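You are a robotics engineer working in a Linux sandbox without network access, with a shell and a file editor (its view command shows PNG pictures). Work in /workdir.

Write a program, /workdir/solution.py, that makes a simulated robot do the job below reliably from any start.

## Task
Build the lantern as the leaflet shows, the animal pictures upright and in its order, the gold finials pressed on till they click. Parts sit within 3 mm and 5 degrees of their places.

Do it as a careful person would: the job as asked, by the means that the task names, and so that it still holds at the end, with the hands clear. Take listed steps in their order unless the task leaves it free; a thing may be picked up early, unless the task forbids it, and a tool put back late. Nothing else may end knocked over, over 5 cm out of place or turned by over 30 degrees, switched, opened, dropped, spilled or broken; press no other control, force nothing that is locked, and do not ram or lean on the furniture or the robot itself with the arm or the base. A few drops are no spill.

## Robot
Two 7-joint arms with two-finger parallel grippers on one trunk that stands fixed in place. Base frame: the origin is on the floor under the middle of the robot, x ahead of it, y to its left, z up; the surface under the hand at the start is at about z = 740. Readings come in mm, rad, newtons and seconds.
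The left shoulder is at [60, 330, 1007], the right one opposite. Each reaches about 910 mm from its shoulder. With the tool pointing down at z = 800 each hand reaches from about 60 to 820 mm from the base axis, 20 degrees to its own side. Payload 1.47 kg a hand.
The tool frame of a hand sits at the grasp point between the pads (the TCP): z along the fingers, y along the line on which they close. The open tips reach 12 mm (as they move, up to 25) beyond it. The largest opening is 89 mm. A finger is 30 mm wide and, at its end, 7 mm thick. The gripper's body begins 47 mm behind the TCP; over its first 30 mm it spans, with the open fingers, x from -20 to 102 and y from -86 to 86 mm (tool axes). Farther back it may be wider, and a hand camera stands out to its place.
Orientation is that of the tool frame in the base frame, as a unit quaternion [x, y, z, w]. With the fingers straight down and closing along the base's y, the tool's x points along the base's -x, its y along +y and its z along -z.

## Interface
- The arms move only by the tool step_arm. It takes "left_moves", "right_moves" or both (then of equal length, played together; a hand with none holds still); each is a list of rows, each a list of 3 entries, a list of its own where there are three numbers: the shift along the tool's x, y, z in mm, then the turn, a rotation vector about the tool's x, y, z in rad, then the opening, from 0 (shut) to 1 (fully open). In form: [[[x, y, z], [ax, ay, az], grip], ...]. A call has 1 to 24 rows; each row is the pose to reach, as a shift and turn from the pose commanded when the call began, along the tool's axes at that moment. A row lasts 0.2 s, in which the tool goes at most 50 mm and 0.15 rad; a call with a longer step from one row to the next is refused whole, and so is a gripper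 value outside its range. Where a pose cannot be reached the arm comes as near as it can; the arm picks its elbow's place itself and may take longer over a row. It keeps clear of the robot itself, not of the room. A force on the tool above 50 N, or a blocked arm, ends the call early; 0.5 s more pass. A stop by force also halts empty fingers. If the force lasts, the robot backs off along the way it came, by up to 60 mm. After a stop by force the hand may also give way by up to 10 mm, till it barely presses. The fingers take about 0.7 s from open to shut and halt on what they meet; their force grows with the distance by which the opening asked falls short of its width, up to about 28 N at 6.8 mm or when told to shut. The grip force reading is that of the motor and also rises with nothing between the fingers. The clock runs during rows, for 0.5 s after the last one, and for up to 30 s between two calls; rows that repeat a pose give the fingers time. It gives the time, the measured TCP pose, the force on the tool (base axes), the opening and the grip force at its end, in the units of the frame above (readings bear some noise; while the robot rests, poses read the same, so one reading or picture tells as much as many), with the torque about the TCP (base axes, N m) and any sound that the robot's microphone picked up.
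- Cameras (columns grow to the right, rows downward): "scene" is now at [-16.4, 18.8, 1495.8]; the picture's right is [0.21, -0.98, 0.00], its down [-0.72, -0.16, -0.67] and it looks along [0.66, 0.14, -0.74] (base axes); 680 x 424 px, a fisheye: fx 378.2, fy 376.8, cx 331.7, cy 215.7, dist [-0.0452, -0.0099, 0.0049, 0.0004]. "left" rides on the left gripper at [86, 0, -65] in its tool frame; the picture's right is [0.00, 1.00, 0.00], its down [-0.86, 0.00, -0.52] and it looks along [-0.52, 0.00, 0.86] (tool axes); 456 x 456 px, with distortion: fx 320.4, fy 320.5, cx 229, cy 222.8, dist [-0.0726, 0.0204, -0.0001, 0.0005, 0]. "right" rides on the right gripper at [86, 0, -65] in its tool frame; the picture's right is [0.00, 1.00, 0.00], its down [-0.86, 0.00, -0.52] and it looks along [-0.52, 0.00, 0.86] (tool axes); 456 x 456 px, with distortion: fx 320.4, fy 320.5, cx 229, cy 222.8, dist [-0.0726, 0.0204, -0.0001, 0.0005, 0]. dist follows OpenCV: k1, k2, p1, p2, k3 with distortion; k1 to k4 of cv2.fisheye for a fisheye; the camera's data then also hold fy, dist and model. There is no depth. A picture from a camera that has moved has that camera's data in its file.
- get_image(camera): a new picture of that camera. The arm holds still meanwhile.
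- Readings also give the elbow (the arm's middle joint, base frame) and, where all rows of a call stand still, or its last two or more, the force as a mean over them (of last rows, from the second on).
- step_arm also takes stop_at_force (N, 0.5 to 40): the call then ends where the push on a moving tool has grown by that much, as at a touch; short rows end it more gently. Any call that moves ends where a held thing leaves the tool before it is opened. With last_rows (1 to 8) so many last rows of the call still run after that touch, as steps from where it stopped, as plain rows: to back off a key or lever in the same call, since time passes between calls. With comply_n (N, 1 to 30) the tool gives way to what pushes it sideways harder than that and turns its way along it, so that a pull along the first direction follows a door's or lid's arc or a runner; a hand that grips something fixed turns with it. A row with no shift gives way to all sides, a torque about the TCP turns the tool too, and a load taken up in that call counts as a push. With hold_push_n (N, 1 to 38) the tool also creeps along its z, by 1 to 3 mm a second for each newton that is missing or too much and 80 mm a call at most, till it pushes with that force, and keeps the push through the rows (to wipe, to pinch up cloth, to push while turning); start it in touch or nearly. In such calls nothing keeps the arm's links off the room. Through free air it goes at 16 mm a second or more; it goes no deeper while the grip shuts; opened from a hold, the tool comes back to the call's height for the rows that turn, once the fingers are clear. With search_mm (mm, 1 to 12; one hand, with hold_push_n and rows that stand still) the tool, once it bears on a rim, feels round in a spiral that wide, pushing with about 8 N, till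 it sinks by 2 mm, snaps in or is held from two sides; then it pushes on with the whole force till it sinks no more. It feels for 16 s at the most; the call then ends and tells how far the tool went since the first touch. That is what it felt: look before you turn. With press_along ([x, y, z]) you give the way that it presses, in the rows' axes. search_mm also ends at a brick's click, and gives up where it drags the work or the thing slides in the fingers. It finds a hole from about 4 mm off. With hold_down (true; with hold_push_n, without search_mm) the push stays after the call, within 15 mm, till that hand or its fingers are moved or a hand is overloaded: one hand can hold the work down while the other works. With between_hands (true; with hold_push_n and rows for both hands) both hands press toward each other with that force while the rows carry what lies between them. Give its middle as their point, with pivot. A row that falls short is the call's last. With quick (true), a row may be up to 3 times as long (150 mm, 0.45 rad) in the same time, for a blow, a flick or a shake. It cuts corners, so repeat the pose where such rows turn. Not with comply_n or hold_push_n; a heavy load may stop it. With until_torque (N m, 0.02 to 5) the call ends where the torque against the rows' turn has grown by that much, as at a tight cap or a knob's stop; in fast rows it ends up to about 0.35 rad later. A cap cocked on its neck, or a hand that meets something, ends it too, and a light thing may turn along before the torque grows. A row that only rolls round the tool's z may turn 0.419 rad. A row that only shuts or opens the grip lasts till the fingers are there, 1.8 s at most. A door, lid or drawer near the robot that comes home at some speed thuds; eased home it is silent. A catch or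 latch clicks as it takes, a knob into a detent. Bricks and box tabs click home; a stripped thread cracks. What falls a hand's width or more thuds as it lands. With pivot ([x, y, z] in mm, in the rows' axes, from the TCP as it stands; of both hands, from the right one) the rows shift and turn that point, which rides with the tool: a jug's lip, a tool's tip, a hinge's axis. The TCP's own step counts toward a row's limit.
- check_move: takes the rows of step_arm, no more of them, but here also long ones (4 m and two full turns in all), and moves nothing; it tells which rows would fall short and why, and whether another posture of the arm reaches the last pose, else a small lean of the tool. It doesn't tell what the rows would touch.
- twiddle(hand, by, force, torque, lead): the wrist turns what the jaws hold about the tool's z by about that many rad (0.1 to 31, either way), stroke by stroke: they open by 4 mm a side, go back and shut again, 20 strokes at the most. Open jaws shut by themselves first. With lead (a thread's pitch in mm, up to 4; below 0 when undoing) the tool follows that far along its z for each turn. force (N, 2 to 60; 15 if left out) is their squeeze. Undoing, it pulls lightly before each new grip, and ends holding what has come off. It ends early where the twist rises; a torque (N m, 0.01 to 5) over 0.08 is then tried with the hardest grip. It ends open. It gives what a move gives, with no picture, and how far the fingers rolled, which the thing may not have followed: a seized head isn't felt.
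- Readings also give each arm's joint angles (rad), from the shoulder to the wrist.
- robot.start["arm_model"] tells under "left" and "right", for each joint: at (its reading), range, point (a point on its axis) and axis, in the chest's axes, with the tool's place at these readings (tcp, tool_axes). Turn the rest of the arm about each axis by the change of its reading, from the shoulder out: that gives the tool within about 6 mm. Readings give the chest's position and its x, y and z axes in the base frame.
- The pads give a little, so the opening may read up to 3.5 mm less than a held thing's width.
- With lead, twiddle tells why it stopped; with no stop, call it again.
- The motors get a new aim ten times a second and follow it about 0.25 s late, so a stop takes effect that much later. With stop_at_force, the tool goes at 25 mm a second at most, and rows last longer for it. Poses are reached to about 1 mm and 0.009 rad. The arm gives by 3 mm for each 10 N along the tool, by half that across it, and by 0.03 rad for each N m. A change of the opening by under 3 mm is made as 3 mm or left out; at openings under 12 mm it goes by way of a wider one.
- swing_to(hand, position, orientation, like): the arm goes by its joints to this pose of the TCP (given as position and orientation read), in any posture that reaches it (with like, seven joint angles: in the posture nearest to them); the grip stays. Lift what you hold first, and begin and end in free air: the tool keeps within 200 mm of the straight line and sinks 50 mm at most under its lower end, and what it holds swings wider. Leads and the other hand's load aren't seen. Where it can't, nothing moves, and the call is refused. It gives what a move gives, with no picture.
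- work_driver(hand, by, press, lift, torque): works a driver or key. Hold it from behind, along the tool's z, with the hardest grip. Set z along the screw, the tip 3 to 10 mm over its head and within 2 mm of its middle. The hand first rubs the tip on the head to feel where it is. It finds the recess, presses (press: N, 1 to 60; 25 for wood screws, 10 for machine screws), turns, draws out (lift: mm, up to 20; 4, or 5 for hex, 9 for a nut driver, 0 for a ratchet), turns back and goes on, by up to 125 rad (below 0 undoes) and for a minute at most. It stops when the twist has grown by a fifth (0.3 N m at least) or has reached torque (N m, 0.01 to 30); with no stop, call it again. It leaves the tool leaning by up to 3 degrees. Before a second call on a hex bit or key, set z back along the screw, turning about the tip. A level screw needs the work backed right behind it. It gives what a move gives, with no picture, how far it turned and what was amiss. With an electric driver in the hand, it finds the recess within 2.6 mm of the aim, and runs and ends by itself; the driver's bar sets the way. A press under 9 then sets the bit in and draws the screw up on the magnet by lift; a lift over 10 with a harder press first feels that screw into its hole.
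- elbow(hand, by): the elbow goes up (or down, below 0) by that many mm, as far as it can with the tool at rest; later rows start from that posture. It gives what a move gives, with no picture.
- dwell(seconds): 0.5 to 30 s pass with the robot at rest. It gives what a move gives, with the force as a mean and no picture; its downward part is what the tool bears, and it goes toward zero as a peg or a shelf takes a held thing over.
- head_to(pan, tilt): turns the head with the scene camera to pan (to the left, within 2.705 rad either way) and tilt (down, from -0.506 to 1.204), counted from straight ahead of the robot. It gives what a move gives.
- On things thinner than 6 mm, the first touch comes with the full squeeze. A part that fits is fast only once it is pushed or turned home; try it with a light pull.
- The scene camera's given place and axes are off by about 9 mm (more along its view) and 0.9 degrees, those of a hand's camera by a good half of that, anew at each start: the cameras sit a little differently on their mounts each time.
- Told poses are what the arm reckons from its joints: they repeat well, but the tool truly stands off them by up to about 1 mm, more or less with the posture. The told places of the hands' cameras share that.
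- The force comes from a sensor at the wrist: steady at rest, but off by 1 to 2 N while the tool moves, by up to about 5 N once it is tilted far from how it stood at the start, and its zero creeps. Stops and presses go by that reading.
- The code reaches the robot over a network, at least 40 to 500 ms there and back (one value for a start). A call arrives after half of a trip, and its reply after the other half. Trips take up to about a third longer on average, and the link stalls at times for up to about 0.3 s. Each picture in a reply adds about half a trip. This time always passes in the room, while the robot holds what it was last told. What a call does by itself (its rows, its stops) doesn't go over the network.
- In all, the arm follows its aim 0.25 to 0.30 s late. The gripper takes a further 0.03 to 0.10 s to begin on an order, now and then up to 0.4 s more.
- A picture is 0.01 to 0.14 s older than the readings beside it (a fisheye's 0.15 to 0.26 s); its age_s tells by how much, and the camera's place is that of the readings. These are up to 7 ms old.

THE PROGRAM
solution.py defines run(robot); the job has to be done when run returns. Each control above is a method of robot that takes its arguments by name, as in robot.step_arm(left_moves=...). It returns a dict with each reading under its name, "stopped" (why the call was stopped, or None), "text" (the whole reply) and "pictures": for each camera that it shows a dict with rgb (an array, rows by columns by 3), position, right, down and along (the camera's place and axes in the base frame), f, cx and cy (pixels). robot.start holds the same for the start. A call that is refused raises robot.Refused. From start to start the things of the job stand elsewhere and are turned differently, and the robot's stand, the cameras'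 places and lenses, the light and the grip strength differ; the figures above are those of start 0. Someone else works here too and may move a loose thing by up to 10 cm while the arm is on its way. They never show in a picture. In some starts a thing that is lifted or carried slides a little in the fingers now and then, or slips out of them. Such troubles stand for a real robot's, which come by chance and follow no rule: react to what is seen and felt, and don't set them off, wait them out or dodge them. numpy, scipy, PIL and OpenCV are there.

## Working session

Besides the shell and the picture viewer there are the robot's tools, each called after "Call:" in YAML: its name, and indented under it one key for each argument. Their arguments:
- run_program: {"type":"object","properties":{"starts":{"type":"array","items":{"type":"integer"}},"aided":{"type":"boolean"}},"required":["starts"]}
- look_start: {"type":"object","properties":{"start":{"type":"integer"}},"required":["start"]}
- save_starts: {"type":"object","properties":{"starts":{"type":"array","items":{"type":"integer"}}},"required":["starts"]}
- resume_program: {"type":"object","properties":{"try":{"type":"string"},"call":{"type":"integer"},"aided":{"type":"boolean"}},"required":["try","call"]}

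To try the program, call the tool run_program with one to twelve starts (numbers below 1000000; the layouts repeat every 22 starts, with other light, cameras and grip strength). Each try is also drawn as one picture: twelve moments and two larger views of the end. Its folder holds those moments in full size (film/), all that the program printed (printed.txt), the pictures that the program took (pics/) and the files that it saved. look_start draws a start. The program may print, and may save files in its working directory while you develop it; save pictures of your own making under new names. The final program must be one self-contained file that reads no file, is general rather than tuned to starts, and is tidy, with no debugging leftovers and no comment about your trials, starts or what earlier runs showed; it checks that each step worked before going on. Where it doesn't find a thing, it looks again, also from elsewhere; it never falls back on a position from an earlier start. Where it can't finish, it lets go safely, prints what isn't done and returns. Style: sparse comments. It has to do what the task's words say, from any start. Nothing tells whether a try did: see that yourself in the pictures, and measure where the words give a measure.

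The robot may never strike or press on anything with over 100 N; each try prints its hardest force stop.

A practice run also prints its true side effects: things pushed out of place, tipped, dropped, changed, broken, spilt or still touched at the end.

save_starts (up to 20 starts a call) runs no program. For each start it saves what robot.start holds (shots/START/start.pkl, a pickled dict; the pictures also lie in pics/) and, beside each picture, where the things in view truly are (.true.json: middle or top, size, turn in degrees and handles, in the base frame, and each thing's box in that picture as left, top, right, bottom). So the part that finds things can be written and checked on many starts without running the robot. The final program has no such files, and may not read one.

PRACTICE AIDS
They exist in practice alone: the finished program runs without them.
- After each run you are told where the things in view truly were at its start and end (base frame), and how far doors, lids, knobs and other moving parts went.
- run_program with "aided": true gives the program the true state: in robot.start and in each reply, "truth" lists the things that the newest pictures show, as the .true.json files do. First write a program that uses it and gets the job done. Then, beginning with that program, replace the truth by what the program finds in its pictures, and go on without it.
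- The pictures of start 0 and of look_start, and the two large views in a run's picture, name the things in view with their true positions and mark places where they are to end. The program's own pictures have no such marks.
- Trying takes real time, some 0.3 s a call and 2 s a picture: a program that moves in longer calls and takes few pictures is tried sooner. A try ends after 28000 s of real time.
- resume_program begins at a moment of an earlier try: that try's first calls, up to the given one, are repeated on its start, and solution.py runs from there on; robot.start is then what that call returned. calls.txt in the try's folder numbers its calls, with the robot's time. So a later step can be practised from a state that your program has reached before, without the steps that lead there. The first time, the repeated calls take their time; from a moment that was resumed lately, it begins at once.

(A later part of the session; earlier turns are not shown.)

```bash
cd /workdir && cat stage/a_geo.py stage/b_vision.py
```

```text
import re
from copy import copy
from functools import lru_cache
from itertools import combinations, product

import cv2
import numpy as np
from scipy.spatial.transform import Rotation

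TABLE = 740.0
FULL_GAP = 89.0
EX, EY, EZ = np.eye(3)
DOWN = np.diag([-1.0, 1.0, -1.0])
rad = np.radians


class Trouble(Exception):
    """A step did not work and may be tried again."""


class Refusal(Trouble):
    """The robot refused a call."""


class Remeasured(Trouble):
    """A part lies otherwise than the plan took it to."""


class Lost(Trouble):
    """A part is not where it should be."""

    def __init__(self, part):
        super().__init__('it went astray')
        self.part = part


# ---------------------------------------------------------------- geometry

def vec(*v):
    return np.array(v, float)


def norm(v):
    return float(np.sqrt(np.dot(v, v)))


def unit(v):
    return np.asarray(v, float) / norm(v)


def cross(a, b):
    return vec(a[1] * b[2] - a[2] * b[1], a[2] * b[0] - a[0] * b[2], a[0] * b[1] - a[1] * b[0])


def rot(v):
    return cv2.Rodrigues(np.asarray(v, float))[0]


def rotvec(R):
    return Rotation.from_matrix(R).as_rotvec()


def wrap(a, period=2 * np.pi):
    return (a + period / 2) % period - period / 2


def angle(a, b):
    return float(np.arctan2(norm(cross(a, b)), np.dot(a, b)))


def align(a, b):
    """Rotation vector of the shortest turn that takes direction a to b."""
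    c = cross(a, b)
    return c / norm(c) * angle(a, b) if norm(c) > 1e-9 else np.zeros(3)


def heading(v):
    return float(np.arctan2(v[1], v[0]))


def pose(p=(0, 0, 0), R=None):
    T = np.eye(4)
    T[:3, 3] = p
    if R is not None:
        T[:3, :3] = R
    return T


def shift(x=0.0, y=0.0, z=0.0):
    return pose((x, y, z))


def turn(v):
    return pose(R=rot(v))


def level(p, yaw):
    return pose(p, rot(yaw * EZ))


def inv(T):
    return pose(-T[:3, :3].T @ T[:3, 3], T[:3, :3].T)


def apply(T, points):
    return np.asarray(points, float) @ T[:3, :3].T + T[:3, 3]


def pos(T):
    return T[:3, 3].copy()


def yaw_of(T):
    return heading(T[:3, 0])


def tilt_of(T):
    return angle(T[:3, 2], EZ)


def raised(T, dz):
    return shift(z=dz) @ T


def from_above(p, yaw, pitch=0.0, roll=0.0):
    """Tool pose with the camera side toward yaw; pitch > 0 lifts the camera side."""
    return pose(p, rot((yaw + np.pi) * EZ) @ DOWN @ rot(pitch * EY) @ rot(roll * EX))


def apart(A, B):
    return norm(pos(A) - pos(B)), norm(rotvec(A[:3, :3].T @ B[:3, :3]))


def between(A, B, step):
    """Poses on the straight way from A to B, at most `step` mm apart."""
    distance, bend = apart(A, B)
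    n = max(1, int(np.ceil(max(distance / step, bend / 0.12))))
    axis = rotvec(A[:3, :3].T @ B[:3, :3])
    return [pose(pos(A) + (pos(B) - pos(A)) * s, A[:3, :3] @ rot(axis * s)) for s in np.arange(1, n + 1) / n]


def spun(T, period, count):
    return [turn(period * k / count * EZ) @ T for k in range(count)]


def end_for_end(T, middle):
    return T @ shift(*middle) @ turn(np.pi * EX) @ shift(*-middle)


def block(x, y, z):
    """Lowest and highest corner of a box; a single number stands for that far either way."""
    return np.array([(-s, s) if np.isscalar(s) else sorted(s) for s in (x, y, z)], float).T


def corners(b):
    return np.array([(x, y, z) for x in b[:, 0] for y in b[:, 1] for z in b[:, 2]])


def skin(blocks, spacing):
    """Points spread over the faces of boxes."""
    points = []
    for low, high in blocks:
        step = max(spacing, (high - low).max() / 10)
        grid = np.stack(np.meshgrid(*[np.linspace(a, b, int(np.ceil((b - a) / step)) + 1)
                                      for a, b in zip(low, high)]), -1).reshape(-1, 3)
        points.append(grid[((grid == low) | (grid == high)).any(1)])
    return np.vstack(points)


class Boxes:
    """Boxes in the room, given as groups of (blocks, pose)."""

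    def __init__(self, groups):
        items = [(b, T) for blocks, T in groups for b in blocks]
        self.axes = np.array([T[:3, :3] for _, T in items]).reshape(-1, 3, 3)
        self.middle = np.array([apply(T, b.mean(0)) for b, T in items]).reshape(-1, 1, 3)
        self.half = np.array([(b[1] - b[0]) / 2 for b, _ in items]).reshape(-1, 1, 3)

    def distances(self, points, which=slice(None)):
        out = np.abs((points - self.middle[which]) @ self.axes[which]) - self.half[which]
        return np.sqrt((np.maximum(out, 0) ** 2).sum(-1)) + np.minimum(out.max(-1), 0)

    def gaps(self, points, radii=0.0, enough=40.0):
        """For each box its distance from the balls around the points, counted up to `enough`."""
        middle = (points.min(0) + points.max(0)) / 2
        near = self.distances(middle)[:, 0] < norm(points.max(0) - middle) + np.max(radii) + enough
        return np.r_[np.minimum((self.distances(points, near) - radii).min(1), enough), enough]

    def cut(self, origin, points, grow=1.0):
        """Which of the lines from origin to the points meet a box."""
        start = (origin - self.middle) @ self.axes
        step = (points - origin) @ self.axes + 1e-9
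        a, b = (-self.half - grow - start) / step, (self.half + grow - start) / step
        enter, leave = np.minimum(a, b).max(-1), np.maximum(a, b).min(-1)
        return ((enter < leave) & (enter < 1) & (enter > 0)).any(0)


# ---------------------------------------------------------------- pictures

class View:
    """A picture and the pose of its camera: a told pose and a correction to it."""

    def __init__(self, picture, told, camera, hands):
        self.rgb = np.asarray(picture['rgb'], np.float32)
        self.told, self.camera, self.hands = told, camera, hands
        self.focal = vec(picture['f'], picture.get('fy', picture['f']))
        self.centre = vec(picture['cx'], picture['cy'])
        self.dist = np.r_[picture.get('dist', []), np.zeros(5)][:5]
        self.fisheye = picture.get('model') == 'fisheye'
        self.size = self.rgb.shape[1::-1]
        self.channels = {}
        logs = np.log(cv2.GaussianBlur(self.rgb, (0, 0), 0.7) + 6).transpose(2, 0, 1)
        self.tones = np.stack([logs[0] - logs[1], logs[1] - logs[2], logs.mean(0)], -1)
        self.tones -= camera.wood_tone(self.tones[::3, ::3].reshape(-1, 3))
        light = self.tones[..., 2]
        self.tones[..., 1] += 0.12 * np.maximum(light, -0.8) + 0.3 * np.clip(light - 0.25, 0, 0.4)

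    @property
    def T(self):
        return self.told @ self.camera.fix

    def pixels(self, P):
        """Pixels of points given in the camera's frame."""
        xy = P[:, :2] / np.maximum(P[:, 2:], 1.0)
        r2 = (xy ** 2).sum(1, keepdims=True) + 1e-12
        k = self.dist
        if self.fisheye:
            t2 = np.arctan(np.sqrt(r2)) ** 2
            xy = xy * np.sqrt(t2 / r2) * (1 + t2 * (k[0] + t2 * (k[1] + t2 * (k[2] + t2 * k[3]))))
        else:
            r2 = np.minimum(r2, 1.5)
            xy = (xy * (1 + r2 * (k[0] + r2 * (k[1] + r2 * k[4])) + 2 * (k[2] * xy[:, 1:] + k[3] * xy[:, :1]))
                  + r2 * vec(k[3], k[2]))
        return xy * self.focal + self.centre

    def project(self, points):
        return self.pixels(apply(inv(self.T), np.reshape(points, (-1, 3))))

    def on_level(self, uv, z):
        """Where the pixels' rays meet the height z."""
        K = np.array([[self.focal[0], 0, self.centre[0]], [0, self.focal[1], self.centre[1]], [0, 0, 1]])
        uv = np.array(uv, float).reshape(-1, 1, 2)
        xy = cv2.fisheye.undistortPoints(uv, K, self.dist[:4]) if self.fisheye else cv2.undistortPoints(uv, K, self.dist)
        rays = np.c_[xy.reshape(-1, 2), np.ones(len(uv))] @ self.T[:3, :3].T
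        return pos(self.T) + rays * (z - self.T[2, 3]) / np.minimum(rays[:, 2:], -1e-3)

    def inside(self, uv, margin=0):
        return ((uv >= margin) & (uv <= np.array(self.size) - 1 - margin)).all(-1)

    def paint(self, solids):
        """Mask of convex solids, each given by its corners in the camera's frame."""
        canvas = np.zeros(self.size[::-1], np.uint8)
        for P in solids:
            P = P[P[:, 2] > 5]
            if len(P) > 3:
                outline = cv2.convexHull(np.clip(self.pixels(P) * 8, -3e4, 3e4).astype(np.int32))
                cv2.fillConvexPoly(canvas, outline, 1, shift=3)
        return canvas

    def clear(self, groups, z):
        """Mask of the pixels that see down to the height z past the hands and the groups of (blocks, pose)."""
        width, height = (n // 4 for n in self.size)
        uv = np.stack(np.meshgrid(np.arange(width), np.arange(height)), -1) * 4 + 1.5
        hidden = Boxes(self.hands + groups).cut(pos(self.T), self.on_level(uv, z), 3.0)
        return cv2.resize(np.float32(~hidden).reshape(height, width), self.size, interpolation=cv2.INTER_NEAREST)

    def channel(self, colour):
        """A picture that is near 1 on things of that colour and near 0 on the table."""
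        if colour not in self.channels:
            self.channels[colour] = np.float32(COLOURS[colour](*self.tones.transpose(2, 0, 1)))
        return self.channels[colour]

    def shade(self, colour, points):
        """How much of that colour shows at the points."""
        return cv2.remap(self.channel(colour), np.float32(self.project(points))[None], None, cv2.INTER_LINEAR).mean()


class Camera:
    """What has been learnt about a camera: how it sits on its mount and how it sees the table's wood."""

    def __init__(self):
        self.fix = np.eye(4)
        self.wood = vec(0.28, 0.46, 4.5)
        self.settled = False

    def wood_tone(self, tones):
        spread = vec(0.07, 0.12, 1.0) if self.settled else vec(0.17, 0.24, 0.9)
        wooden = (np.abs(tones - self.wood) < spread).all(1)
        if wooden.mean() < 0.06:
            return self.wood
        tone = np.median(tones[wooden], 0)
        if not self.settled:
            self.wood, self.settled = tone, True
        return tone


class Shape:
    """Convex solids whose outline is looked for, with the rims of holes in them and the creases round their tops."""

    def __init__(self, colour, solids, blocks, rims=(), creases=()):
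        self.colour, self.blocks = colour, blocks
        groups = [np.asarray(g, float) for g in (*solids, *rims, *creases)]
        self.points = np.vstack(groups)
        ends = np.cumsum([0] + [len(g) for g in groups])
        index = [np.arange(a, b) for a, b in zip(ends, ends[1:])]
        self.solids, marks = index[:len(solids)], index[len(solids):]
        self.rims, self.creases = marks[:len(rims)], marks[len(rims):]
        self.middle = (self.points.min(0) + self.points.max(0)) / 2


def lathe(profile, sides=32):
    t = (np.arange(sides) + 0.5) * 2 * np.pi / sides
    return np.vstack([np.c_[r * np.cos(t), r * np.sin(t), np.full(sides, z)] for r, z in profile])


def square(half, z):
    return np.array([(half, half, z), (-half, half, z), (-half, -half, z), (half, -half, z)], float)


def rounded(half, radius, levels):
    t = np.linspace(0, np.pi / 2, 6)
    arc = np.c_[np.cos(t), np.sin(t)] * radius + half - radius
    ring = np.vstack([arc, arc[::-1] * (-1, 1), -arc, arc[::-1] * (1, -1)])
    return np.vstack([np.c_[ring, np.full(len(ring), z)] for z in levels])


def along_loop(view, P, loop, spacing):
    """Evenly spaced points of a closed loop: their two corners, blend and outward pixel normal."""
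    uv = view.pixels(P[loop])
    edge = np.roll(uv, -1, 0) - uv
    length = np.hypot(*edge.T) + 1e-9
    ends = np.cumsum(length)
    count = int(min(ends[-1] / spacing, 600))
    at = (np.arange(count) + 0.5) * ends[-1] / max(count, 1)
    k = np.searchsorted(ends, at)
    part = 1 - (ends[k] - at) / length[k]
    a, b = loop[k], np.roll(loop, -1)[k]
    blend = part * P[a, 2] / (part * P[a, 2] + (1 - part) * P[b, 2])
    side = np.sign((uv[:, 0] * edge[:, 1] - uv[:, 1] * edge[:, 0]).sum())
    return a, b, blend, side * np.c_[edge[k, 1], -edge[k, 0]] / length[k, None]


def find_edges(image, uv, normal, reach):
    """Where along each normal the image falls most steeply, and by how much."""
    steps = np.arange(-reach - 1.5, reach + 1.6, 0.5)
    side = np.c_[-normal[:, 1], normal[:, 0]]
    profile = 0
    for k in (-1, 0, 1):
        at = ((uv + k * side)[:, None] + normal[:, None] * steps[None, :, None]).astype(np.float32)
        profile = profile + cv2.remap(image, at[..., 0], at[..., 1], cv2.INTER_CUBIC,
                                      borderMode=cv2.BORDER_REPLICATE) / 3
    fall, steps = profile[:, :-4] - profile[:, 4:], steps[2:-2]
    if fall.ndim == 3:
        fall = 2 * np.linalg.norm(fall, axis=2)
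    peak = (fall[:, 1:-1] >= fall[:, :-2]) & (fall[:, 1:-1] >= fall[:, 2:])
    k = np.argmax(peak * fall[:, 1:-1] * np.exp(-0.5 * (steps[1:-1] / reach) ** 2), 1) + 1
    rows = np.arange(len(uv))
    a, b, c = fall[rows, k - 1], fall[rows, k], fall[rows, k + 1]
    return steps[k] + 0.25 * np.clip((a - c) / np.minimum(a - 2 * b + c, -1e-6), -1, 1), b * peak[rows, k - 1]


class Sight:
    """A shape as one view should show it, among things (shape, pose) that may hide its edges.

    From close by the creases count too, and a long edge counts no more than a short one.
    """

    def __init__(self, view, shape, others=(), close=False):
        self.view, self.shape, self.close = view, shape, close
        self.screens = Boxes(view.hands + [(s.blocks, T) for s, T in others])
        self.alike = Boxes([(s.blocks, T) for s, T in others if s.colour == shape.colour])

    def loops(self, P):
        """Each loop of corners with its sort and the picture in which it shows."""
        view, shape = self.view, self.shape
        for sort, loops, image in (('outline', shape.solids, view.channel(shape.colour)),
                                   ('rim', shape.rims, view.channel('hole')),
                                   ('crease', shape.creases * self.close, view.rgb / 90)):
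            for loop in loops:
                if P[loop, 2].min() > 5:
                    yield sort, loop, image

    def measure(self, M, reach):
        """Find the edges near where they lie when the shape's pose in the camera's frame is M."""
        view, shape = self.view, self.shape
        P = apply(M, shape.points)
        found = [np.zeros((0, 8))]
        for sort, loop, image in self.loops(P):
            outer, rest = sort == 'outline', [P[s] for s in shape.solids if s is not loop]
            if outer:
                loop = loop[cv2.convexHull(np.float32(P[loop, :2] / P[loop, 2:]), returnPoints=False).ravel()]
            a, b, blend, normal = along_loop(view, P, loop, 2.0)
            points = P[a] + (P[b] - P[a]) * blend[:, None]
            uv = view.pixels(points)
            keep = np.flatnonzero(view.inside(uv, 5))
            if outer:
                for solids, outs in ((rest, (0, 2)), ([P[c] for c in shape.creases * self.close], (-1.5, -4))):
                    covered = view.paint(solids)
                    for out in outs:
                        u, v = np.rint(uv[keep] + out * normal[keep]).astype(int).T
                        keep = keep[covered[v, u] == 0]
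            hidden = self.screens.cut(pos(view.T), apply(view.T, points[keep]))
            keep = keep[~(hidden | outer & self.alike.cut(pos(view.T), apply(view.T, 5 * points[keep])))]
            if len(keep):
                offset, strength = find_edges(image, uv[keep], normal[keep], reach)
                place = (uv[keep] * normal[keep]).sum(1) + offset
                found.append(np.c_[a[keep], b[keep], blend[keep], normal[keep], place, strength,
                                   np.full(len(keep), outer)])
        found = np.vstack(found)
        first, second = found[:, :2].T.astype(int)
        a, b = shape.points[first], shape.points[second]
        self.points, self.normal, self.place = a + (b - a) * found[:, 2:3], found[:, 3:5], found[:, 5]
        self.outer = found[:, 7]
        self.share = np.minimum(1, 8 / np.bincount(first)[first]) if self.close else np.ones(len(found))
        self.weight = np.clip((found[:, 6] - 0.06) / 0.14, 0, 1) * (0.5 + 0.5 * self.outer)

    def errors(self, M):
        return (self.view.pixels(apply(M, self.points)) * self.normal).sum(1) - self.place

    def evidence(self, T, shifts, upright=1.0):
        """For each shift of the pose T, how plainly the edges then show; those upright in the picture may count less."""
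        M = inv(self.view.T) @ T
        self.measure(M, 2)
        weight = self.share * (self.normal ** 2 @ (upright, 1))
        if not len(weight):
            return np.zeros(len(shifts))
        P = apply(M, self.points) + (shifts @ self.view.T[:3, :3])[:, None]
        uv = self.view.pixels(P.reshape(-1, 3)).reshape(len(shifts), -1, 2)

        def fall(image):
            a, b = (cv2.remap(image, np.float32(uv + k * self.normal), None, cv2.INTER_LINEAR) for k in (-1, 1))
            return a - b

        step = np.linalg.norm(fall(self.view.tones), axis=2)
        colour = fall(self.view.channel(self.shape.colour))
        colour = np.where(self.outer, above(colour), np.abs(colour))
        step, colour = step / (step + 0.15), colour / (colour + 0.3)
        shown = np.where(self.outer, colour * (0.5 + step), step + colour)
        return (shown * self.view.inside(uv, 2)) @ weight


class Fit:
    """Adjusts x, zero beforehand give or take sigma, till the sights lie on the pictures' edges.

    poses(x) gives for each sight its shape's pose in the camera's frame. Blur may swell its outline a little.
    """

    def __init__(self, sights, poses, sigma, reach, start=()):
        if not sights:
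            raise Trouble('there is no view of it')
        n, shapes = len(sigma), list(dict.fromkeys(s.shape for s in sights))
        sigma = np.r_[sigma, np.full(len(shapes), 0.3)]
        x = np.zeros(len(sigma))
        x[:len(start)] = start / sigma[:len(start)]

        def errors(y):
            y = y * sigma
            return np.concatenate([s.errors(M) + y[n + shapes.index(s.shape)] * s.outer
                                   for s, M in zip(sights, poses(y[:n]))])

        for reach in [r for r in (30, 22, 15, 10, 7, 5, 3, 2, 2) if r <= reach + 1]:
            for sight, M in zip(sights, poses((x * sigma)[:n])):
                sight.measure(M, reach)
            weight, share = np.hstack([(s.weight, s.share) for s in sights])
            e = errors(x)
            J = np.column_stack([(errors(x + 0.01 * d) - e) / 0.01 for d in np.eye(len(x))])
            dx = np.zeros(len(x))
            for scale in (0.7 * reach, 0.4 * reach, 0.25 * reach, 0.25 * reach):
                w = weight * share / (1 + ((e + J @ dx) / scale) ** 2) ** 2
                H = J.T @ (J * w[:, None]) + np.eye(len(x))
                dx = -np.linalg.solve(H, J.T @ (w * e) + x)
            x += dx
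        self.x, self.swell = (x * sigma)[:n], (x * sigma)[n]
        self.spread = (np.sqrt(np.diag(np.linalg.inv(H))) * sigma)[:n]
        good = (np.abs(e + J @ dx) < 1.2) & (weight > 0.1)
        self.count = int(good.sum())
        self.score = good @ share / max(share.sum(), 12)


def nudge(x):
    return pose(x[:3], rot(x[3:6]))


def centred(T, shape, point):
    """The pose T, shifted over its level till the shape's middle is over or under the point."""
    return shift(*(point - apply(T, shape.middle))[:2]) @ T


class Search:
    """Looks over a whole view, at a coarse scale, for a shape in one of its resting poses."""

    def __init__(self, view, shape, rests, groups):
        self.view, self.shape, self.rests = view, shape, rests
        outline = apply(rests[0], shape.points)
        self.width, self.height = norm(np.ptp(outline, axis=0)), apply(rests[0], shape.middle)[2]
        pixels = self.width * view.focal[0] / max(1.2 * (view.T[2, 3] - self.height), 60)
        self.shrink = int(np.clip(np.ceil(pixels / 75), 1, 8))
        clear = view.clear(groups, outline[:, 2].max())
        self.image, self.clear = (cv2.resize(i, None, fx=1 / self.shrink, fy=1 / self.shrink, interpolation=cv2.INTER_AREA)
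                                  for i in (np.minimum(view.channel(shape.colour), 1) * clear, clear))

    def correlate(self, T, span):
        """Slide T over its level, by up to span pixels, to where the shape stands out most.

        Gives by how much it stands out, the share of it that is in view and the pose.
        """
        P = apply(inv(self.view.T) @ T, self.shape.points)
        uv = (self.view.pixels(P) + 0.5) / self.shrink - 0.5
        ring = int(np.clip(np.ptp(uv, axis=0).min() / 6, 2, 4))
        low = np.floor(uv.min(0)).astype(int) - ring - 1
        size = np.ceil(uv.max(0)).astype(int) + ring + 2 - low
        if size.max() > 300 or P[:, 2].min() < 20:
            return 0.0, 0.0, T
        inner = np.zeros(size[::-1], np.uint8)
        for solid in self.shape.solids:
            cv2.fillConvexPoly(inner, cv2.convexHull(np.rint((uv[solid] - low) * 8).astype(np.int32)), 1, shift=3)
        outer = cv2.dilate(inner, np.ones((2 * ring + 1,) * 2, np.uint8)) - inner
        inner -= cv2.erode(inner, np.ones((2 * ring + 3,) * 2, np.uint8))
        move = np.array([[1, 0, span - low[0]], [0, 1, span - low[1]]], float)
        windows = [cv2.warpAffine(i, move, tuple(int(n) for n in size + 2 * span)) for i in (self.image, self.clear)]
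        (around, rim), (within, share) = ([cv2.matchTemplate(w, np.float32(mask) / max(int(mask.sum()), 1), cv2.TM_CCORR)
                                           for w in windows] for mask in (outer, inner))
        _, contrast, _, (u, v) = cv2.minMaxLoc(within / np.maximum(share, 0.6) - around / np.maximum(rim, 0.2))
        middle = apply(T, self.shape.middle)
        there = self.view.on_level(self.view.project(middle) + (vec(u, v) - span) * self.shrink, middle[2])[0]
        return contrast, float(share[v, u]), shift(*(there - middle)) @ T

    def candidates(self, allowed):
        v, u = np.nonzero(cv2.blur(self.image, (2, 2)) > 0.35)
        if not len(u):
            return []
        seeds = self.view.on_level((np.c_[u, v] + 0.5) * self.shrink - 0.5, self.height)
        seeds = seeds[allowed(seeds)]
        _, cell, counts = np.unique(np.floor(seeds[:, :2] / (0.5 * self.width + 15)) @ (1, 1000), False, True, True)
        found = []
        for k in np.argsort(-counts)[:40]:
            seed = seeds[cell == k].mean(0)
            span = int(0.4 * self.width * self.view.focal[0] / self.shrink / norm(seed - pos(self.view.T))) + 3
            for reach in (span, span // 3 + 2):
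                contrast, _, T = max((self.correlate(centred(rest, self.shape, seed), reach) for rest in self.rests),
                                     key=lambda c: c[0])
                seed = apply(T, self.shape.middle)
                if contrast < 0.1 or not allowed(seed[None])[0]:
                    break
            else:
                found.append((contrast, T))
        return found
```

```bash
cd /workdir && cat stage/c_models.py stage/d_arms.py
```

```text
# ---------------------------------------------------------------- the parts

def above(x):
    return np.maximum(x, 0)


def toward(rg, gb, hue, start=0.0, width=0.1):
    """How far tones lie from `start` of the way to a hue, less what lies off to its side."""
    size = norm(hue)
    along, aside = (rg * hue[0] + gb * hue[1]) / size, np.abs(rg * hue[1] - gb * hue[0]) / size
    return ((along - 2.5 * above(aside - width)) / size - start) / (1 - start)


# Each takes red over green, green over blue and lightness, as logarithms less those of the table.
COLOURS = {
    'dark': lambda rg, gb, light: (1 - np.exp(light)) / 0.55,
    'hole': lambda rg, gb, light: -light,
    'stain': lambda rg, gb, light: above(toward(rg, gb, (-0.02, -0.33), 0.1, 0.2) - above(-gb - 0.5) / 0.2),
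    'paper': lambda rg, gb, light: above(np.minimum(toward(rg, gb, (-0.18, -0.18), 0.25), 1) - above(-rg - 0.3) / 0.12
                                         - above(-light - 0.2) / 0.3),
    'sky': lambda rg, gb, light: above(toward(rg, gb, (-0.55, -0.53), 0.5)),
    'wax': lambda rg, gb, light: above(-rg / 0.15 - above(-rg - 0.25) / 0.07 - above(-gb - 0.3) / 0.15
                                       - above(-light - 0.45) / 0.3),
    'red': lambda rg, gb, light: above(rg - 0.4 * above(gb) - 0.08) / 0.55,
    'gold': lambda rg, gb, light: above(toward(rg, gb, (0.08, 0.7), 0.1, 0.15)),
    'green': lambda rg, gb, light: above(toward(rg, gb, (-0.62, -0.1), 0.15, 0.2)),
    'rabbit': lambda rg, gb, light: above(toward(rg, gb, (-0.01, 0.38), 0.1, 0.06)),
    'cat': lambda rg, gb, light: above(toward(rg, gb, (0.28, 0.45), 0.1, 0.08)),
    'dog': lambda rg, gb, light: above(toward(rg, gb, (-0.38, -0.78), 0.45)),
    'bear': lambda rg, gb, light: above(toward(rg, gb, (0.14, -0.62), 0.4)),
}

PITCH = 52.0
DECK = 28.0
CORNERS = ((1, 1), (1, -1), (-1, 1), (-1, -1))
BASE = Shape('dark', [rounded(73.2, 7.3, (10, 27.2)), rounded(79.9, 10.4, (3.3, 10.1))],
             [block(73, 73, (0, DECK)), block(80, 80, (0, 11))],
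             [square(6, 26.4) + (a * PITCH, b * PITCH, 0) for a, b in CORNERS])
CANDLE = Shape('wax', [lathe([(19, 0), (19, 50)])], [block(18, 18, (0, 50)), block(5, 5, (50, 75))],
               creases=[lathe([(19, 50)])])
FLAME = lathe([(2, 56), (2, 60), (1, 64)], 4)
POST = Shape('red', [corners(block(9, 9, (17, 136))), corners(block(5.6, 5.6, (0, 17))),
                     lathe([(4, 136), (4, 155), (2, 158)], 16)],
             [block(9, 9, (17, 136)), block(5.6, 5.6, (0, 17)), block(4, 4, (136, 158))],
             creases=[square(9, 136)])
SHEET = block(47, 1.5, (0, 96))
PANES = {name: Shape(name, [corners(SHEET)], [SHEET], creases=[square(1, 96) * (47, 1.5, 1)])
         for name in ('rabbit', 'dog', 'cat', 'bear')}
BARS = [block(42, 6, (0, 22)), block(47, 1.5, (0, 22))]
END = np.array([(42, -6, 22), (42, -1.5, 22), (47, -1.5, 22), (47, 1.5, 22), (42, 1.5, 22), (42, 6, 22)])
RAIL = Shape('red', [corners(b) for b in BARS], BARS, creases=[np.vstack([END, END * (-1, -1, 1)])])
FRAME = Shape('stain', [rounded(66, 7, (0, 10))],
              [block(66, (s * 36, s * 66), (0, 10)) for s in (1, -1)] +
              [block((s * 36, s * 66), 36, (0, 10)) for s in (1, -1)],
              creases=[rounded(65.6, 7, [9.6]), square(36.4, 9.6)])
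FINIAL = Shape('gold', [lathe([(9, 0), (9, 17.5), (7.5, 19.5), (5, 22.5), (1.5, 25)])], [block(9, 9, (0, 25))])
ROOF = Shape('green', [np.vstack([square(42, 9), square(42, 12), square(27, 19)]),
                       np.vstack([square(27, 19), square(17, 29)]), np.vstack([square(17, 29), square(11, 38)])],
             [block(35, 35, (0, 9)), block(42, 42, (9, 16)), block(30, 30, (16, 23)), block(20, 20, (23, 33)),
              block(13, 13, (33, 38)), block(10, 10, (38, 61))])

POST_SPACING = 50.0
PANE_SPACING = 120.0
POST_ROW = Shape('red', [POST.points[s] + (k * POST_SPACING, 0, 0) for k in (-1.5, -0.5, 0.5, 1.5) for s in POST.solids[::2]],
                 [block(84, 9, (0, 158))])


def plain(colour, *blocks):
    return Shape(colour, [corners(b) for b in blocks], blocks)


LEAFLET = plain('paper', block((0, 3), 210, (0, 299)))
CARTON = Shape('red', [corners(block(149, 93, (0, 55)))], [block(156, 100, (0, 60)), block(178, 115, (0, 12))])
PAD = plain('sky', block(155, 106, (0, 10)))
RACK = plain(None, block(108, 25, (0, 26)))
STAND = plain(None, block(118, 25, (0, 20)))
REST = plain(None, block(45, 45, (0, 16)))


def pinch(low, pitch, x=0.0, y=0.0):
    """Tool pose over a standing part, with the fingertips down to the height `low` at (x, y)."""
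    height = low + 13 * abs(np.sin(rad(pitch))) + 10 * np.cos(rad(pitch))
    return from_above((x, y, height), 0, rad(pitch)) @ shift(z=-15)


def pinches(low, pitches, cost=0.0, x=0.0, y=0.0):
    return [(cost + abs(p) / 12 + (p < 0), pinch(low, p, x, y)) for p in pitches]


def across(rest, at, pitches):
    """Grips from above at a point of a part that lies as `rest` has it, closing across its length."""
    under = inv(rest) @ pose(np.r_[apply(rest, at)[:2], TABLE])
    return [(cost, under @ turn(a * EZ) @ grip) for cost, grip in pinches(2.5, pitches) for a in (0, np.pi)]


def slant(radius, at):
    """A grip that suits a round part both lying with its x axis up and standing."""
    return from_above((1.5 - radius, 0, at), 0, rad(-30)) @ shift(15, 0, -25)


class Kind:
    """A sort of part. Its places are poses on the base; it meets its neighbours `entry` mm above them.

    `rests` holds families of poses in which it may be found; it is set down in those of the first.
    It goes in with `push` N; if it misses, it catches `ledge` mm above its place or higher.
    `askew` holds the turns, about its own axes at the height `pivot`, that the closing jaws may give it.
    """

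    def __init__(self, shape, places, sides, rests, grips, width, opening, entry, ledge, push, askew=(), pivot=0):
        self.shape, self.places, self.rests = shape, places, rests
        self.turns = spun(np.eye(4), 2 * np.pi, sides)
        self.grips = sorted(grips, key=lambda g: g[0])
        self.width, self.opening, self.entry, self.ledge, self.push = width, opening, entry, ledge, push
        self.may_slide = max(b[1, 2] for b in shape.blocks) / 4
        self.thin = shape in PANES.values()
        self.release = min(opening, width + 11)
        self.askew = [(0.0, np.eye(4))] + [(2 + norm(a) / 6 + 3 * (self.thin and norm(a) > 3),
                                            shift(z=pivot) @ turn(rad(a)) @ shift(z=-pivot))
                                           for a in sorted(askew, key=norm)]

    def toppled(self, grips, width):
        """The same part as it is taken when it lies on its side."""
        kind = copy(self)
        kind.grips, kind.width, kind.opening = grips, width, max(self.opening, width + 18)
        kind.askew = self.askew[:1]
        return kind


def standing(z, period, count):
    return spun(shift(z=TABLE + z), period, count)


def lying(radius, count=12):
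    return spun(shift(z=TABLE + radius) @ turn(-np.pi / 2 * EY), 2 * np.pi, count)


def on_flank(half):
    return spun(shift(z=TABLE + half) @ turn(np.pi / 2 * EX), np.pi, 12)


def on_corners(z):
    return [shift(a * PITCH, b * PITCH, z) for a, b in CORNERS]


def on_sides(z):
    """Front, right, back and left."""
    return spun(level((-PITCH, 0, z), np.pi / 2), 2 * np.pi, 4)


END_GRIP = pinch(62, -45, 33)
PANE_GRIPS = (pinches(60, (0, 15, -15)) + pinches(66, (15, 25), 1, 12) + pinches(68, (-15,), 1.5, -15) +
              pinches(62, (0, -10), 1.5, 10) + pinches(72, (-15,), 2, 20) + [(4.75, END_GRIP)] +
              pinches(70, (-30,), 2.5, 32) + pinches(74, (-30,), 5, 42) + pinches(76, (-10,), 5, 14))
KINDS = {
    'candle': Kind(CANDLE, [shift(z=10)], 12, [standing(0, 1, 1), lying(19)], pinches(24, (0, 15, -15, 30)),
                   38, 62, 18, 13, 12),
    'post': Kind(POST, on_corners(11), 4, [standing(0, np.pi / 2, 3), standing(9, np.pi / 2, 3), lying(9, 36)],
                 pinches(97, (0, 15, -15, 25)) + pinches(110, (15, -15, 25, -25), 1.5), 18, 32, 17, 14, 3.5),
    **{name: Kind(PANES[name], [place], 2, [standing(0, np.pi, 12), standing(6, np.pi, 12)], PANE_GRIPS,
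                  3, 28, 141, 118, 5, [(a, 0, 0) for a in (2.3, -2.3, 4.5, -4.5)])
       for name, place in zip(('rabbit', 'dog', 'cat', 'bear'), on_sides(DECK))},
    'rail': Kind(RAIL, on_sides(124), 2, [standing(0, np.pi, 12), on_flank(6)], pinches(3.5, (0, 15, -15, 25, -25, 35)),
                 12, 30, 45, 21, 5, [(a, 0, 0) for a in (12, -12, 22, -22)], 11),
    'frame': Kind(FRAME, [shift(z=147)], 4, [standing(0, np.pi / 2, 6), standing(16, np.pi / 2, 6)],
                  pinches(1, (0,), y=51) + pinches(1, (0,), y=-51), 30, 52, 22, 21, 8),
    'finial': Kind(FINIAL, on_corners(157), 8, [lying(9), standing(0, 1, 1)],
                   across(lying(9)[0], 10 * EZ, (0, 15, -15, 30)) + [(0.0, slant(9, 11)), (1.5, slant(9, 13.5))],
                   17.5, 34, 12, 10, 8, [(a, 0, b) for a in (0, 25, -25) for b in (0, 10, -10) if a or b], 12.5),
    'roof': Kind(ROOF, [shift(z=148)], 4, [standing(0, np.pi / 2, 6)],
                 [(cost + a / 45, turn(rad(a) * EZ) @ g) for cost, g in pinches(40, (0, 15, -15, 25)) for a in (0, 45)],
                 20, 44, 9, 8, 6),
}
TOPPLED = {
    CANDLE: KINDS['candle'].toppled(across(lying(19)[0], 3 * EZ, (0, 15, -15)), 38),
    POST: KINDS['post'].toppled([g for z in (62, 40) for g in across(lying(9)[0], z * EZ, (0, 15, -15))], 18),
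    RAIL: KINDS['rail'].toppled([g for x in (36, -36) for g in across(on_flank(6)[0], (x, 0, 11), (15, -15, 30, -30))], 22),
}

MOUNT = pose((86, 0, -65), rot(rad(-31.15) * EY) @ rot(rad(90) * EZ))


def reach_of_tips(gap):
    return 25 - 0.003 * max(gap - 24, 0) ** 2


def finger_blocks(gap):
    tip, half = reach_of_tips(gap), gap / 2
    outer = 50 - 0.11 * gap
    links = ((15, 0, 7, 0, 12), (15, 0, 12, 12, 40), (13, 3, 23, 38, 54), (11, 6, 36, 47, 66), (11, 6, outer, 57, 82))
    return [block(x, (s * (half + a), s * (half + b)), (tip - c, tip - d)) for s in (1, -1) for x, a, b, c, d in links]


def finger_plate(half, end, radius, faces):
    t = np.linspace(0, np.pi / 2, 5)
    arc = np.c_[half - radius + radius * np.cos(t), end - radius + radius * np.sin(t)]
    ring = np.vstack([arc, arc * (-1, 1), [(half, end - 30), (-half, end - 30)]])
    return np.vstack([np.c_[ring[:, 0], np.full(len(ring), y), ring[:, 1]] for y in faces])


PLATES = [finger_plate(14.5, 10.85, 3.3, (44.7, 46.6)), finger_plate(15.6, 12.0, 3.9, (46.6, 51.6))]
OPEN_TIPS = Shape('dark', PLATES + [p * (1, -1, 1) for p in PLATES], [])
KNUCKLES = [block(30, 90, (-40, -12)), block(30, (53.5, 90), (-40, 0)), block(30, (-53.5, -90), (-40, 0))]
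BODY = [block(27, 52, (-90, -46)), block(38, 52, (-190, -90)), block((-60, -32), 16, (-120, -82)),
        block((68, 104), 15, (-100, -60)), block((30, 80), 9, (-135, -88))]


def hand_blocks(gap):
    return finger_blocks(gap) + BODY


@lru_cache(None)
def hand_points(gap, spacing):
    """Points on the hand, and how much room each wants."""
    t = np.linspace(0, np.pi / 2, 4)
    arc = np.r_[np.c_[11.6 + 4 * np.cos(t), 4 * np.sin(t) - 4], [(0, 0), (6, 0), (15.6, -8)]]
    tips = np.array([(a * x, b * (gap / 2 + y), reach_of_tips(gap) + z)
                     for x, z in arc for y in (0, 3.5, 7) for a, b in CORNERS])
    rest = skin([b for b in finger_blocks(gap) if b[1, 2] < reach_of_tips(gap)] + BODY, spacing)
    return np.vstack([tips, rest]), np.r_[np.zeros(len(tips)), np.full(len(rest), 2.0)]


# ---------------------------------------------------------------- arms

class Chain:
    """Forward and inverse kinematics of one arm."""

    def __init__(self, model, chest):
        self.at = np.array(model['at'])
        self.low, self.high = np.array(model['range']).T
        self.points = np.array(model['point']) + chest
        self.axes = np.array([unit(a) for a in model['axis']])
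        self.tool = pose(np.array(model['tcp']) + chest, rot(rotvec(np.array(model['tool_axes']).T)))
        self.shoulder = self.points[0]
        self.hand = np.sign(self.axes[0][2])

    def forward(self, q):
        R, t = np.eye(3), np.zeros(3)
        points, axes = np.empty((7, 3)), np.empty((7, 3))
        for i in range(7):
            points[i], axes[i] = R @ self.points[i] + t, R @ self.axes[i]
            R = R @ rot(self.axes[i] * (q[i] - self.at[i]))
            t = points[i] - R @ self.points[i]
        return pose(t, R) @ self.tool, points, axes

    def solve(self, T, q, steps=25):
        """Joint angles for T with the elbow up, the last joint unbounded; None if out of reach."""
        q = np.array(q, float)
        for i in range(steps):
            now, points, axes = self.forward(q)
            e = np.r_[(pos(T) - pos(now)) / 300, cv2.Rodrigues(T[:3, :3] @ now[:3, :3].T)[0].ravel()]
            if norm(e) < 1e-3 and i > 1:
                return q
            J = np.vstack([np.cross(axes, pos(now) - points).T / 300, axes.T])
            back = J.T @ np.linalg.inv(J @ J.T + 1e-4 * np.eye(6))
            relax = np.zeros(7)
            relax[2] = -0.5 * q[2] * (i < 8)
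            dq = back @ (e - J @ relax) + relax
            q += dq * min(1.0, 0.6 / (np.abs(dq).max() + 1e-9))
            q[:6] = np.clip(q[:6], self.low[:6] + 0.03, self.high[:6] - 0.03)
            q[3] = max(q[3], 0.54)
        return None

    def posture(self, T):
        """The usual posture for T; None if that is too far out, or too far across toward the other shoulder."""
        out = pos(T) - 250 * T[:3, 2] - self.shoulder
        if norm(out) > 730 or -np.sign(self.shoulder[1]) * heading(out) > 1.2:
            return None
        q = vec(self.hand * heading(out), 0.3, 0, 1.6, 0, 1.25, 0)
        now = self.forward(q)[0]
        q[6] = -self.hand * wrap(heading(rot(-align(-EZ, T[:3, 2])) @ T[:3, 0]) - yaw_of(now))
        usual, q = q, self.solve(T, q)
        if q is None or np.abs(q - usual)[[0, 2]].max() > 0.5 or abs(wrap(q[6])) > self.high[6] - 0.12:
            return None
        return np.r_[q[:6], wrap(q[6])]


class Arm:
    """One arm, and the part that it holds: `grip` is the tool's pose in the part's frame."""

    def __init__(self, bot, name):
        start = bot.robot.start
        self.bot, self.name = bot, name
        self.chain = Chain(start['arm_model'][name], np.array(start['chest position']))
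        self.part, self.grip, self.width = None, None, 0.0
        self.read(start)
        self.aim = self.at
        self.opening = min(FULL_GAP, self.gap)

    def read(self, reply):
        self.at = pose(reply[self.name + '_position'],
                       Rotation.from_quat(reply[self.name + '_orientation']).as_matrix())
        self.q = np.array(reply[self.name + '_joint angles'])
        self.gap = reply[self.name + '_finger_gap']
        self.force, self.moment = np.array(reply[self.name + '_force']), np.array(reply[self.name + '_moment'])
        if self.part:
            self.part.T = self.at @ inv(self.grip)

    def check_hold(self):
        if self.part and self.gap < self.width / 2:
            part, self.part, self.aim = self.part, None, self.at
            raise Lost(part)

    def send(self, poses, **options):
        """One step_arm call through absolute poses; tells why it stopped, if it did."""
        steps = [inv(self.aim) @ T for T in poses]
        grip = float(np.clip(self.opening / FULL_GAP, 0, 1))
        rows = [[pos(S).tolist(), rotvec(S[:3, :3]).tolist(), grip] for S in steps]
        stopped = self.bot.call('step_arm', **{self.name + '_moves': rows}, **options)['stopped']
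        self.aim = poses[-1] if options and not stopped else self.at
        return stopped

    def follow(self, poses):
        for k in range(0, len(poses), 24):
            stopped = self.send(poses[k:k + 24])
            if stopped:
                raise Trouble('the %s arm was stopped: %s' % (self.name, stopped))

    def move(self, goal, step=40.0, within=2.0):
        for _ in range(3):
            self.follow(between(self.aim, goal, step))
            distance, bend = apart(self.at, goal)
            if distance < within and bend < 0.015:
                return
        if distance > 4 or bend > 0.04:
            raise Trouble('the %s arm fell %.0f mm short' % (self.name, distance))

    def feel(self, goal, force, step):
        """Go straight down on the goal till something pushes back; tells whether it did."""
        poses, before = between(raised(goal, self.aim[2, 3] - goal[2, 3]), goal, step), self.force
        for k in range(0, len(poses), 24):
            if self.send(poses[k:k + 24], stop_at_force=force) or self.force[2] - before[2] > force:
                return True
        return False

    def withdraw(self, way):
        """Shift the tool by a vector, slowly at first."""
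        goal = shift(*way) @ self.at
        self.send([shift(*(way * k ** 2 / 64)) @ self.aim for k in range(1, 9)])
        if apart(self.at, goal)[0] > 4:
            self.move(goal)

    def swing(self, T, q):
        """Go by the joints to the posture q, which gives T; if that is refused, go the same way in rows."""
        try:
            stopped = self.bot.call('swing_to', hand=self.name, position=pos(T).tolist(), like=q.tolist(),
                                    orientation=Rotation.from_matrix(T[:3, :3]).as_quat().tolist())['stopped']
        except Refusal:
            way = [self.aim] + [self.chain.forward(on)[0] for on in np.linspace(self.q, q, 6)[1:-1]] + [T]
            return self.follow([S for A, B in zip(way, way[1:]) for S in between(A, B, 40)])
        self.aim = self.at if stopped else T
        if stopped:
            raise Trouble('the %s arm was stopped: %s' % (self.name, stopped))

    def jaws(self, opening):
        if opening != self.opening:
            self.opening = opening
            self.send([self.aim])

    def let_go(self, opening):
        self.part = None
        self.jaws(opening)


class Bot:
    def __init__(self, robot):
        self.robot = robot
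        self.arms = Arm(self, 'left'), Arm(self, 'right')
        self.clicks = 0

    def other(self, arm):
        return self.arms[arm is self.arms[0]]

    def call(self, name, **arguments):
        try:
            reply = getattr(self.robot, name)(**arguments)
        except self.robot.Refused as refusal:
            raise Refusal('%s was refused: %s' % (name, refusal)) from None
        self.clicks += len(re.findall(r'heard:.*(?:snap|click)', reply['text']))
        if 'left_position' in reply:
            for arm in self.arms:
                arm.read(reply)
            for arm in self.arms:
                arm.check_hold()
        return reply
```

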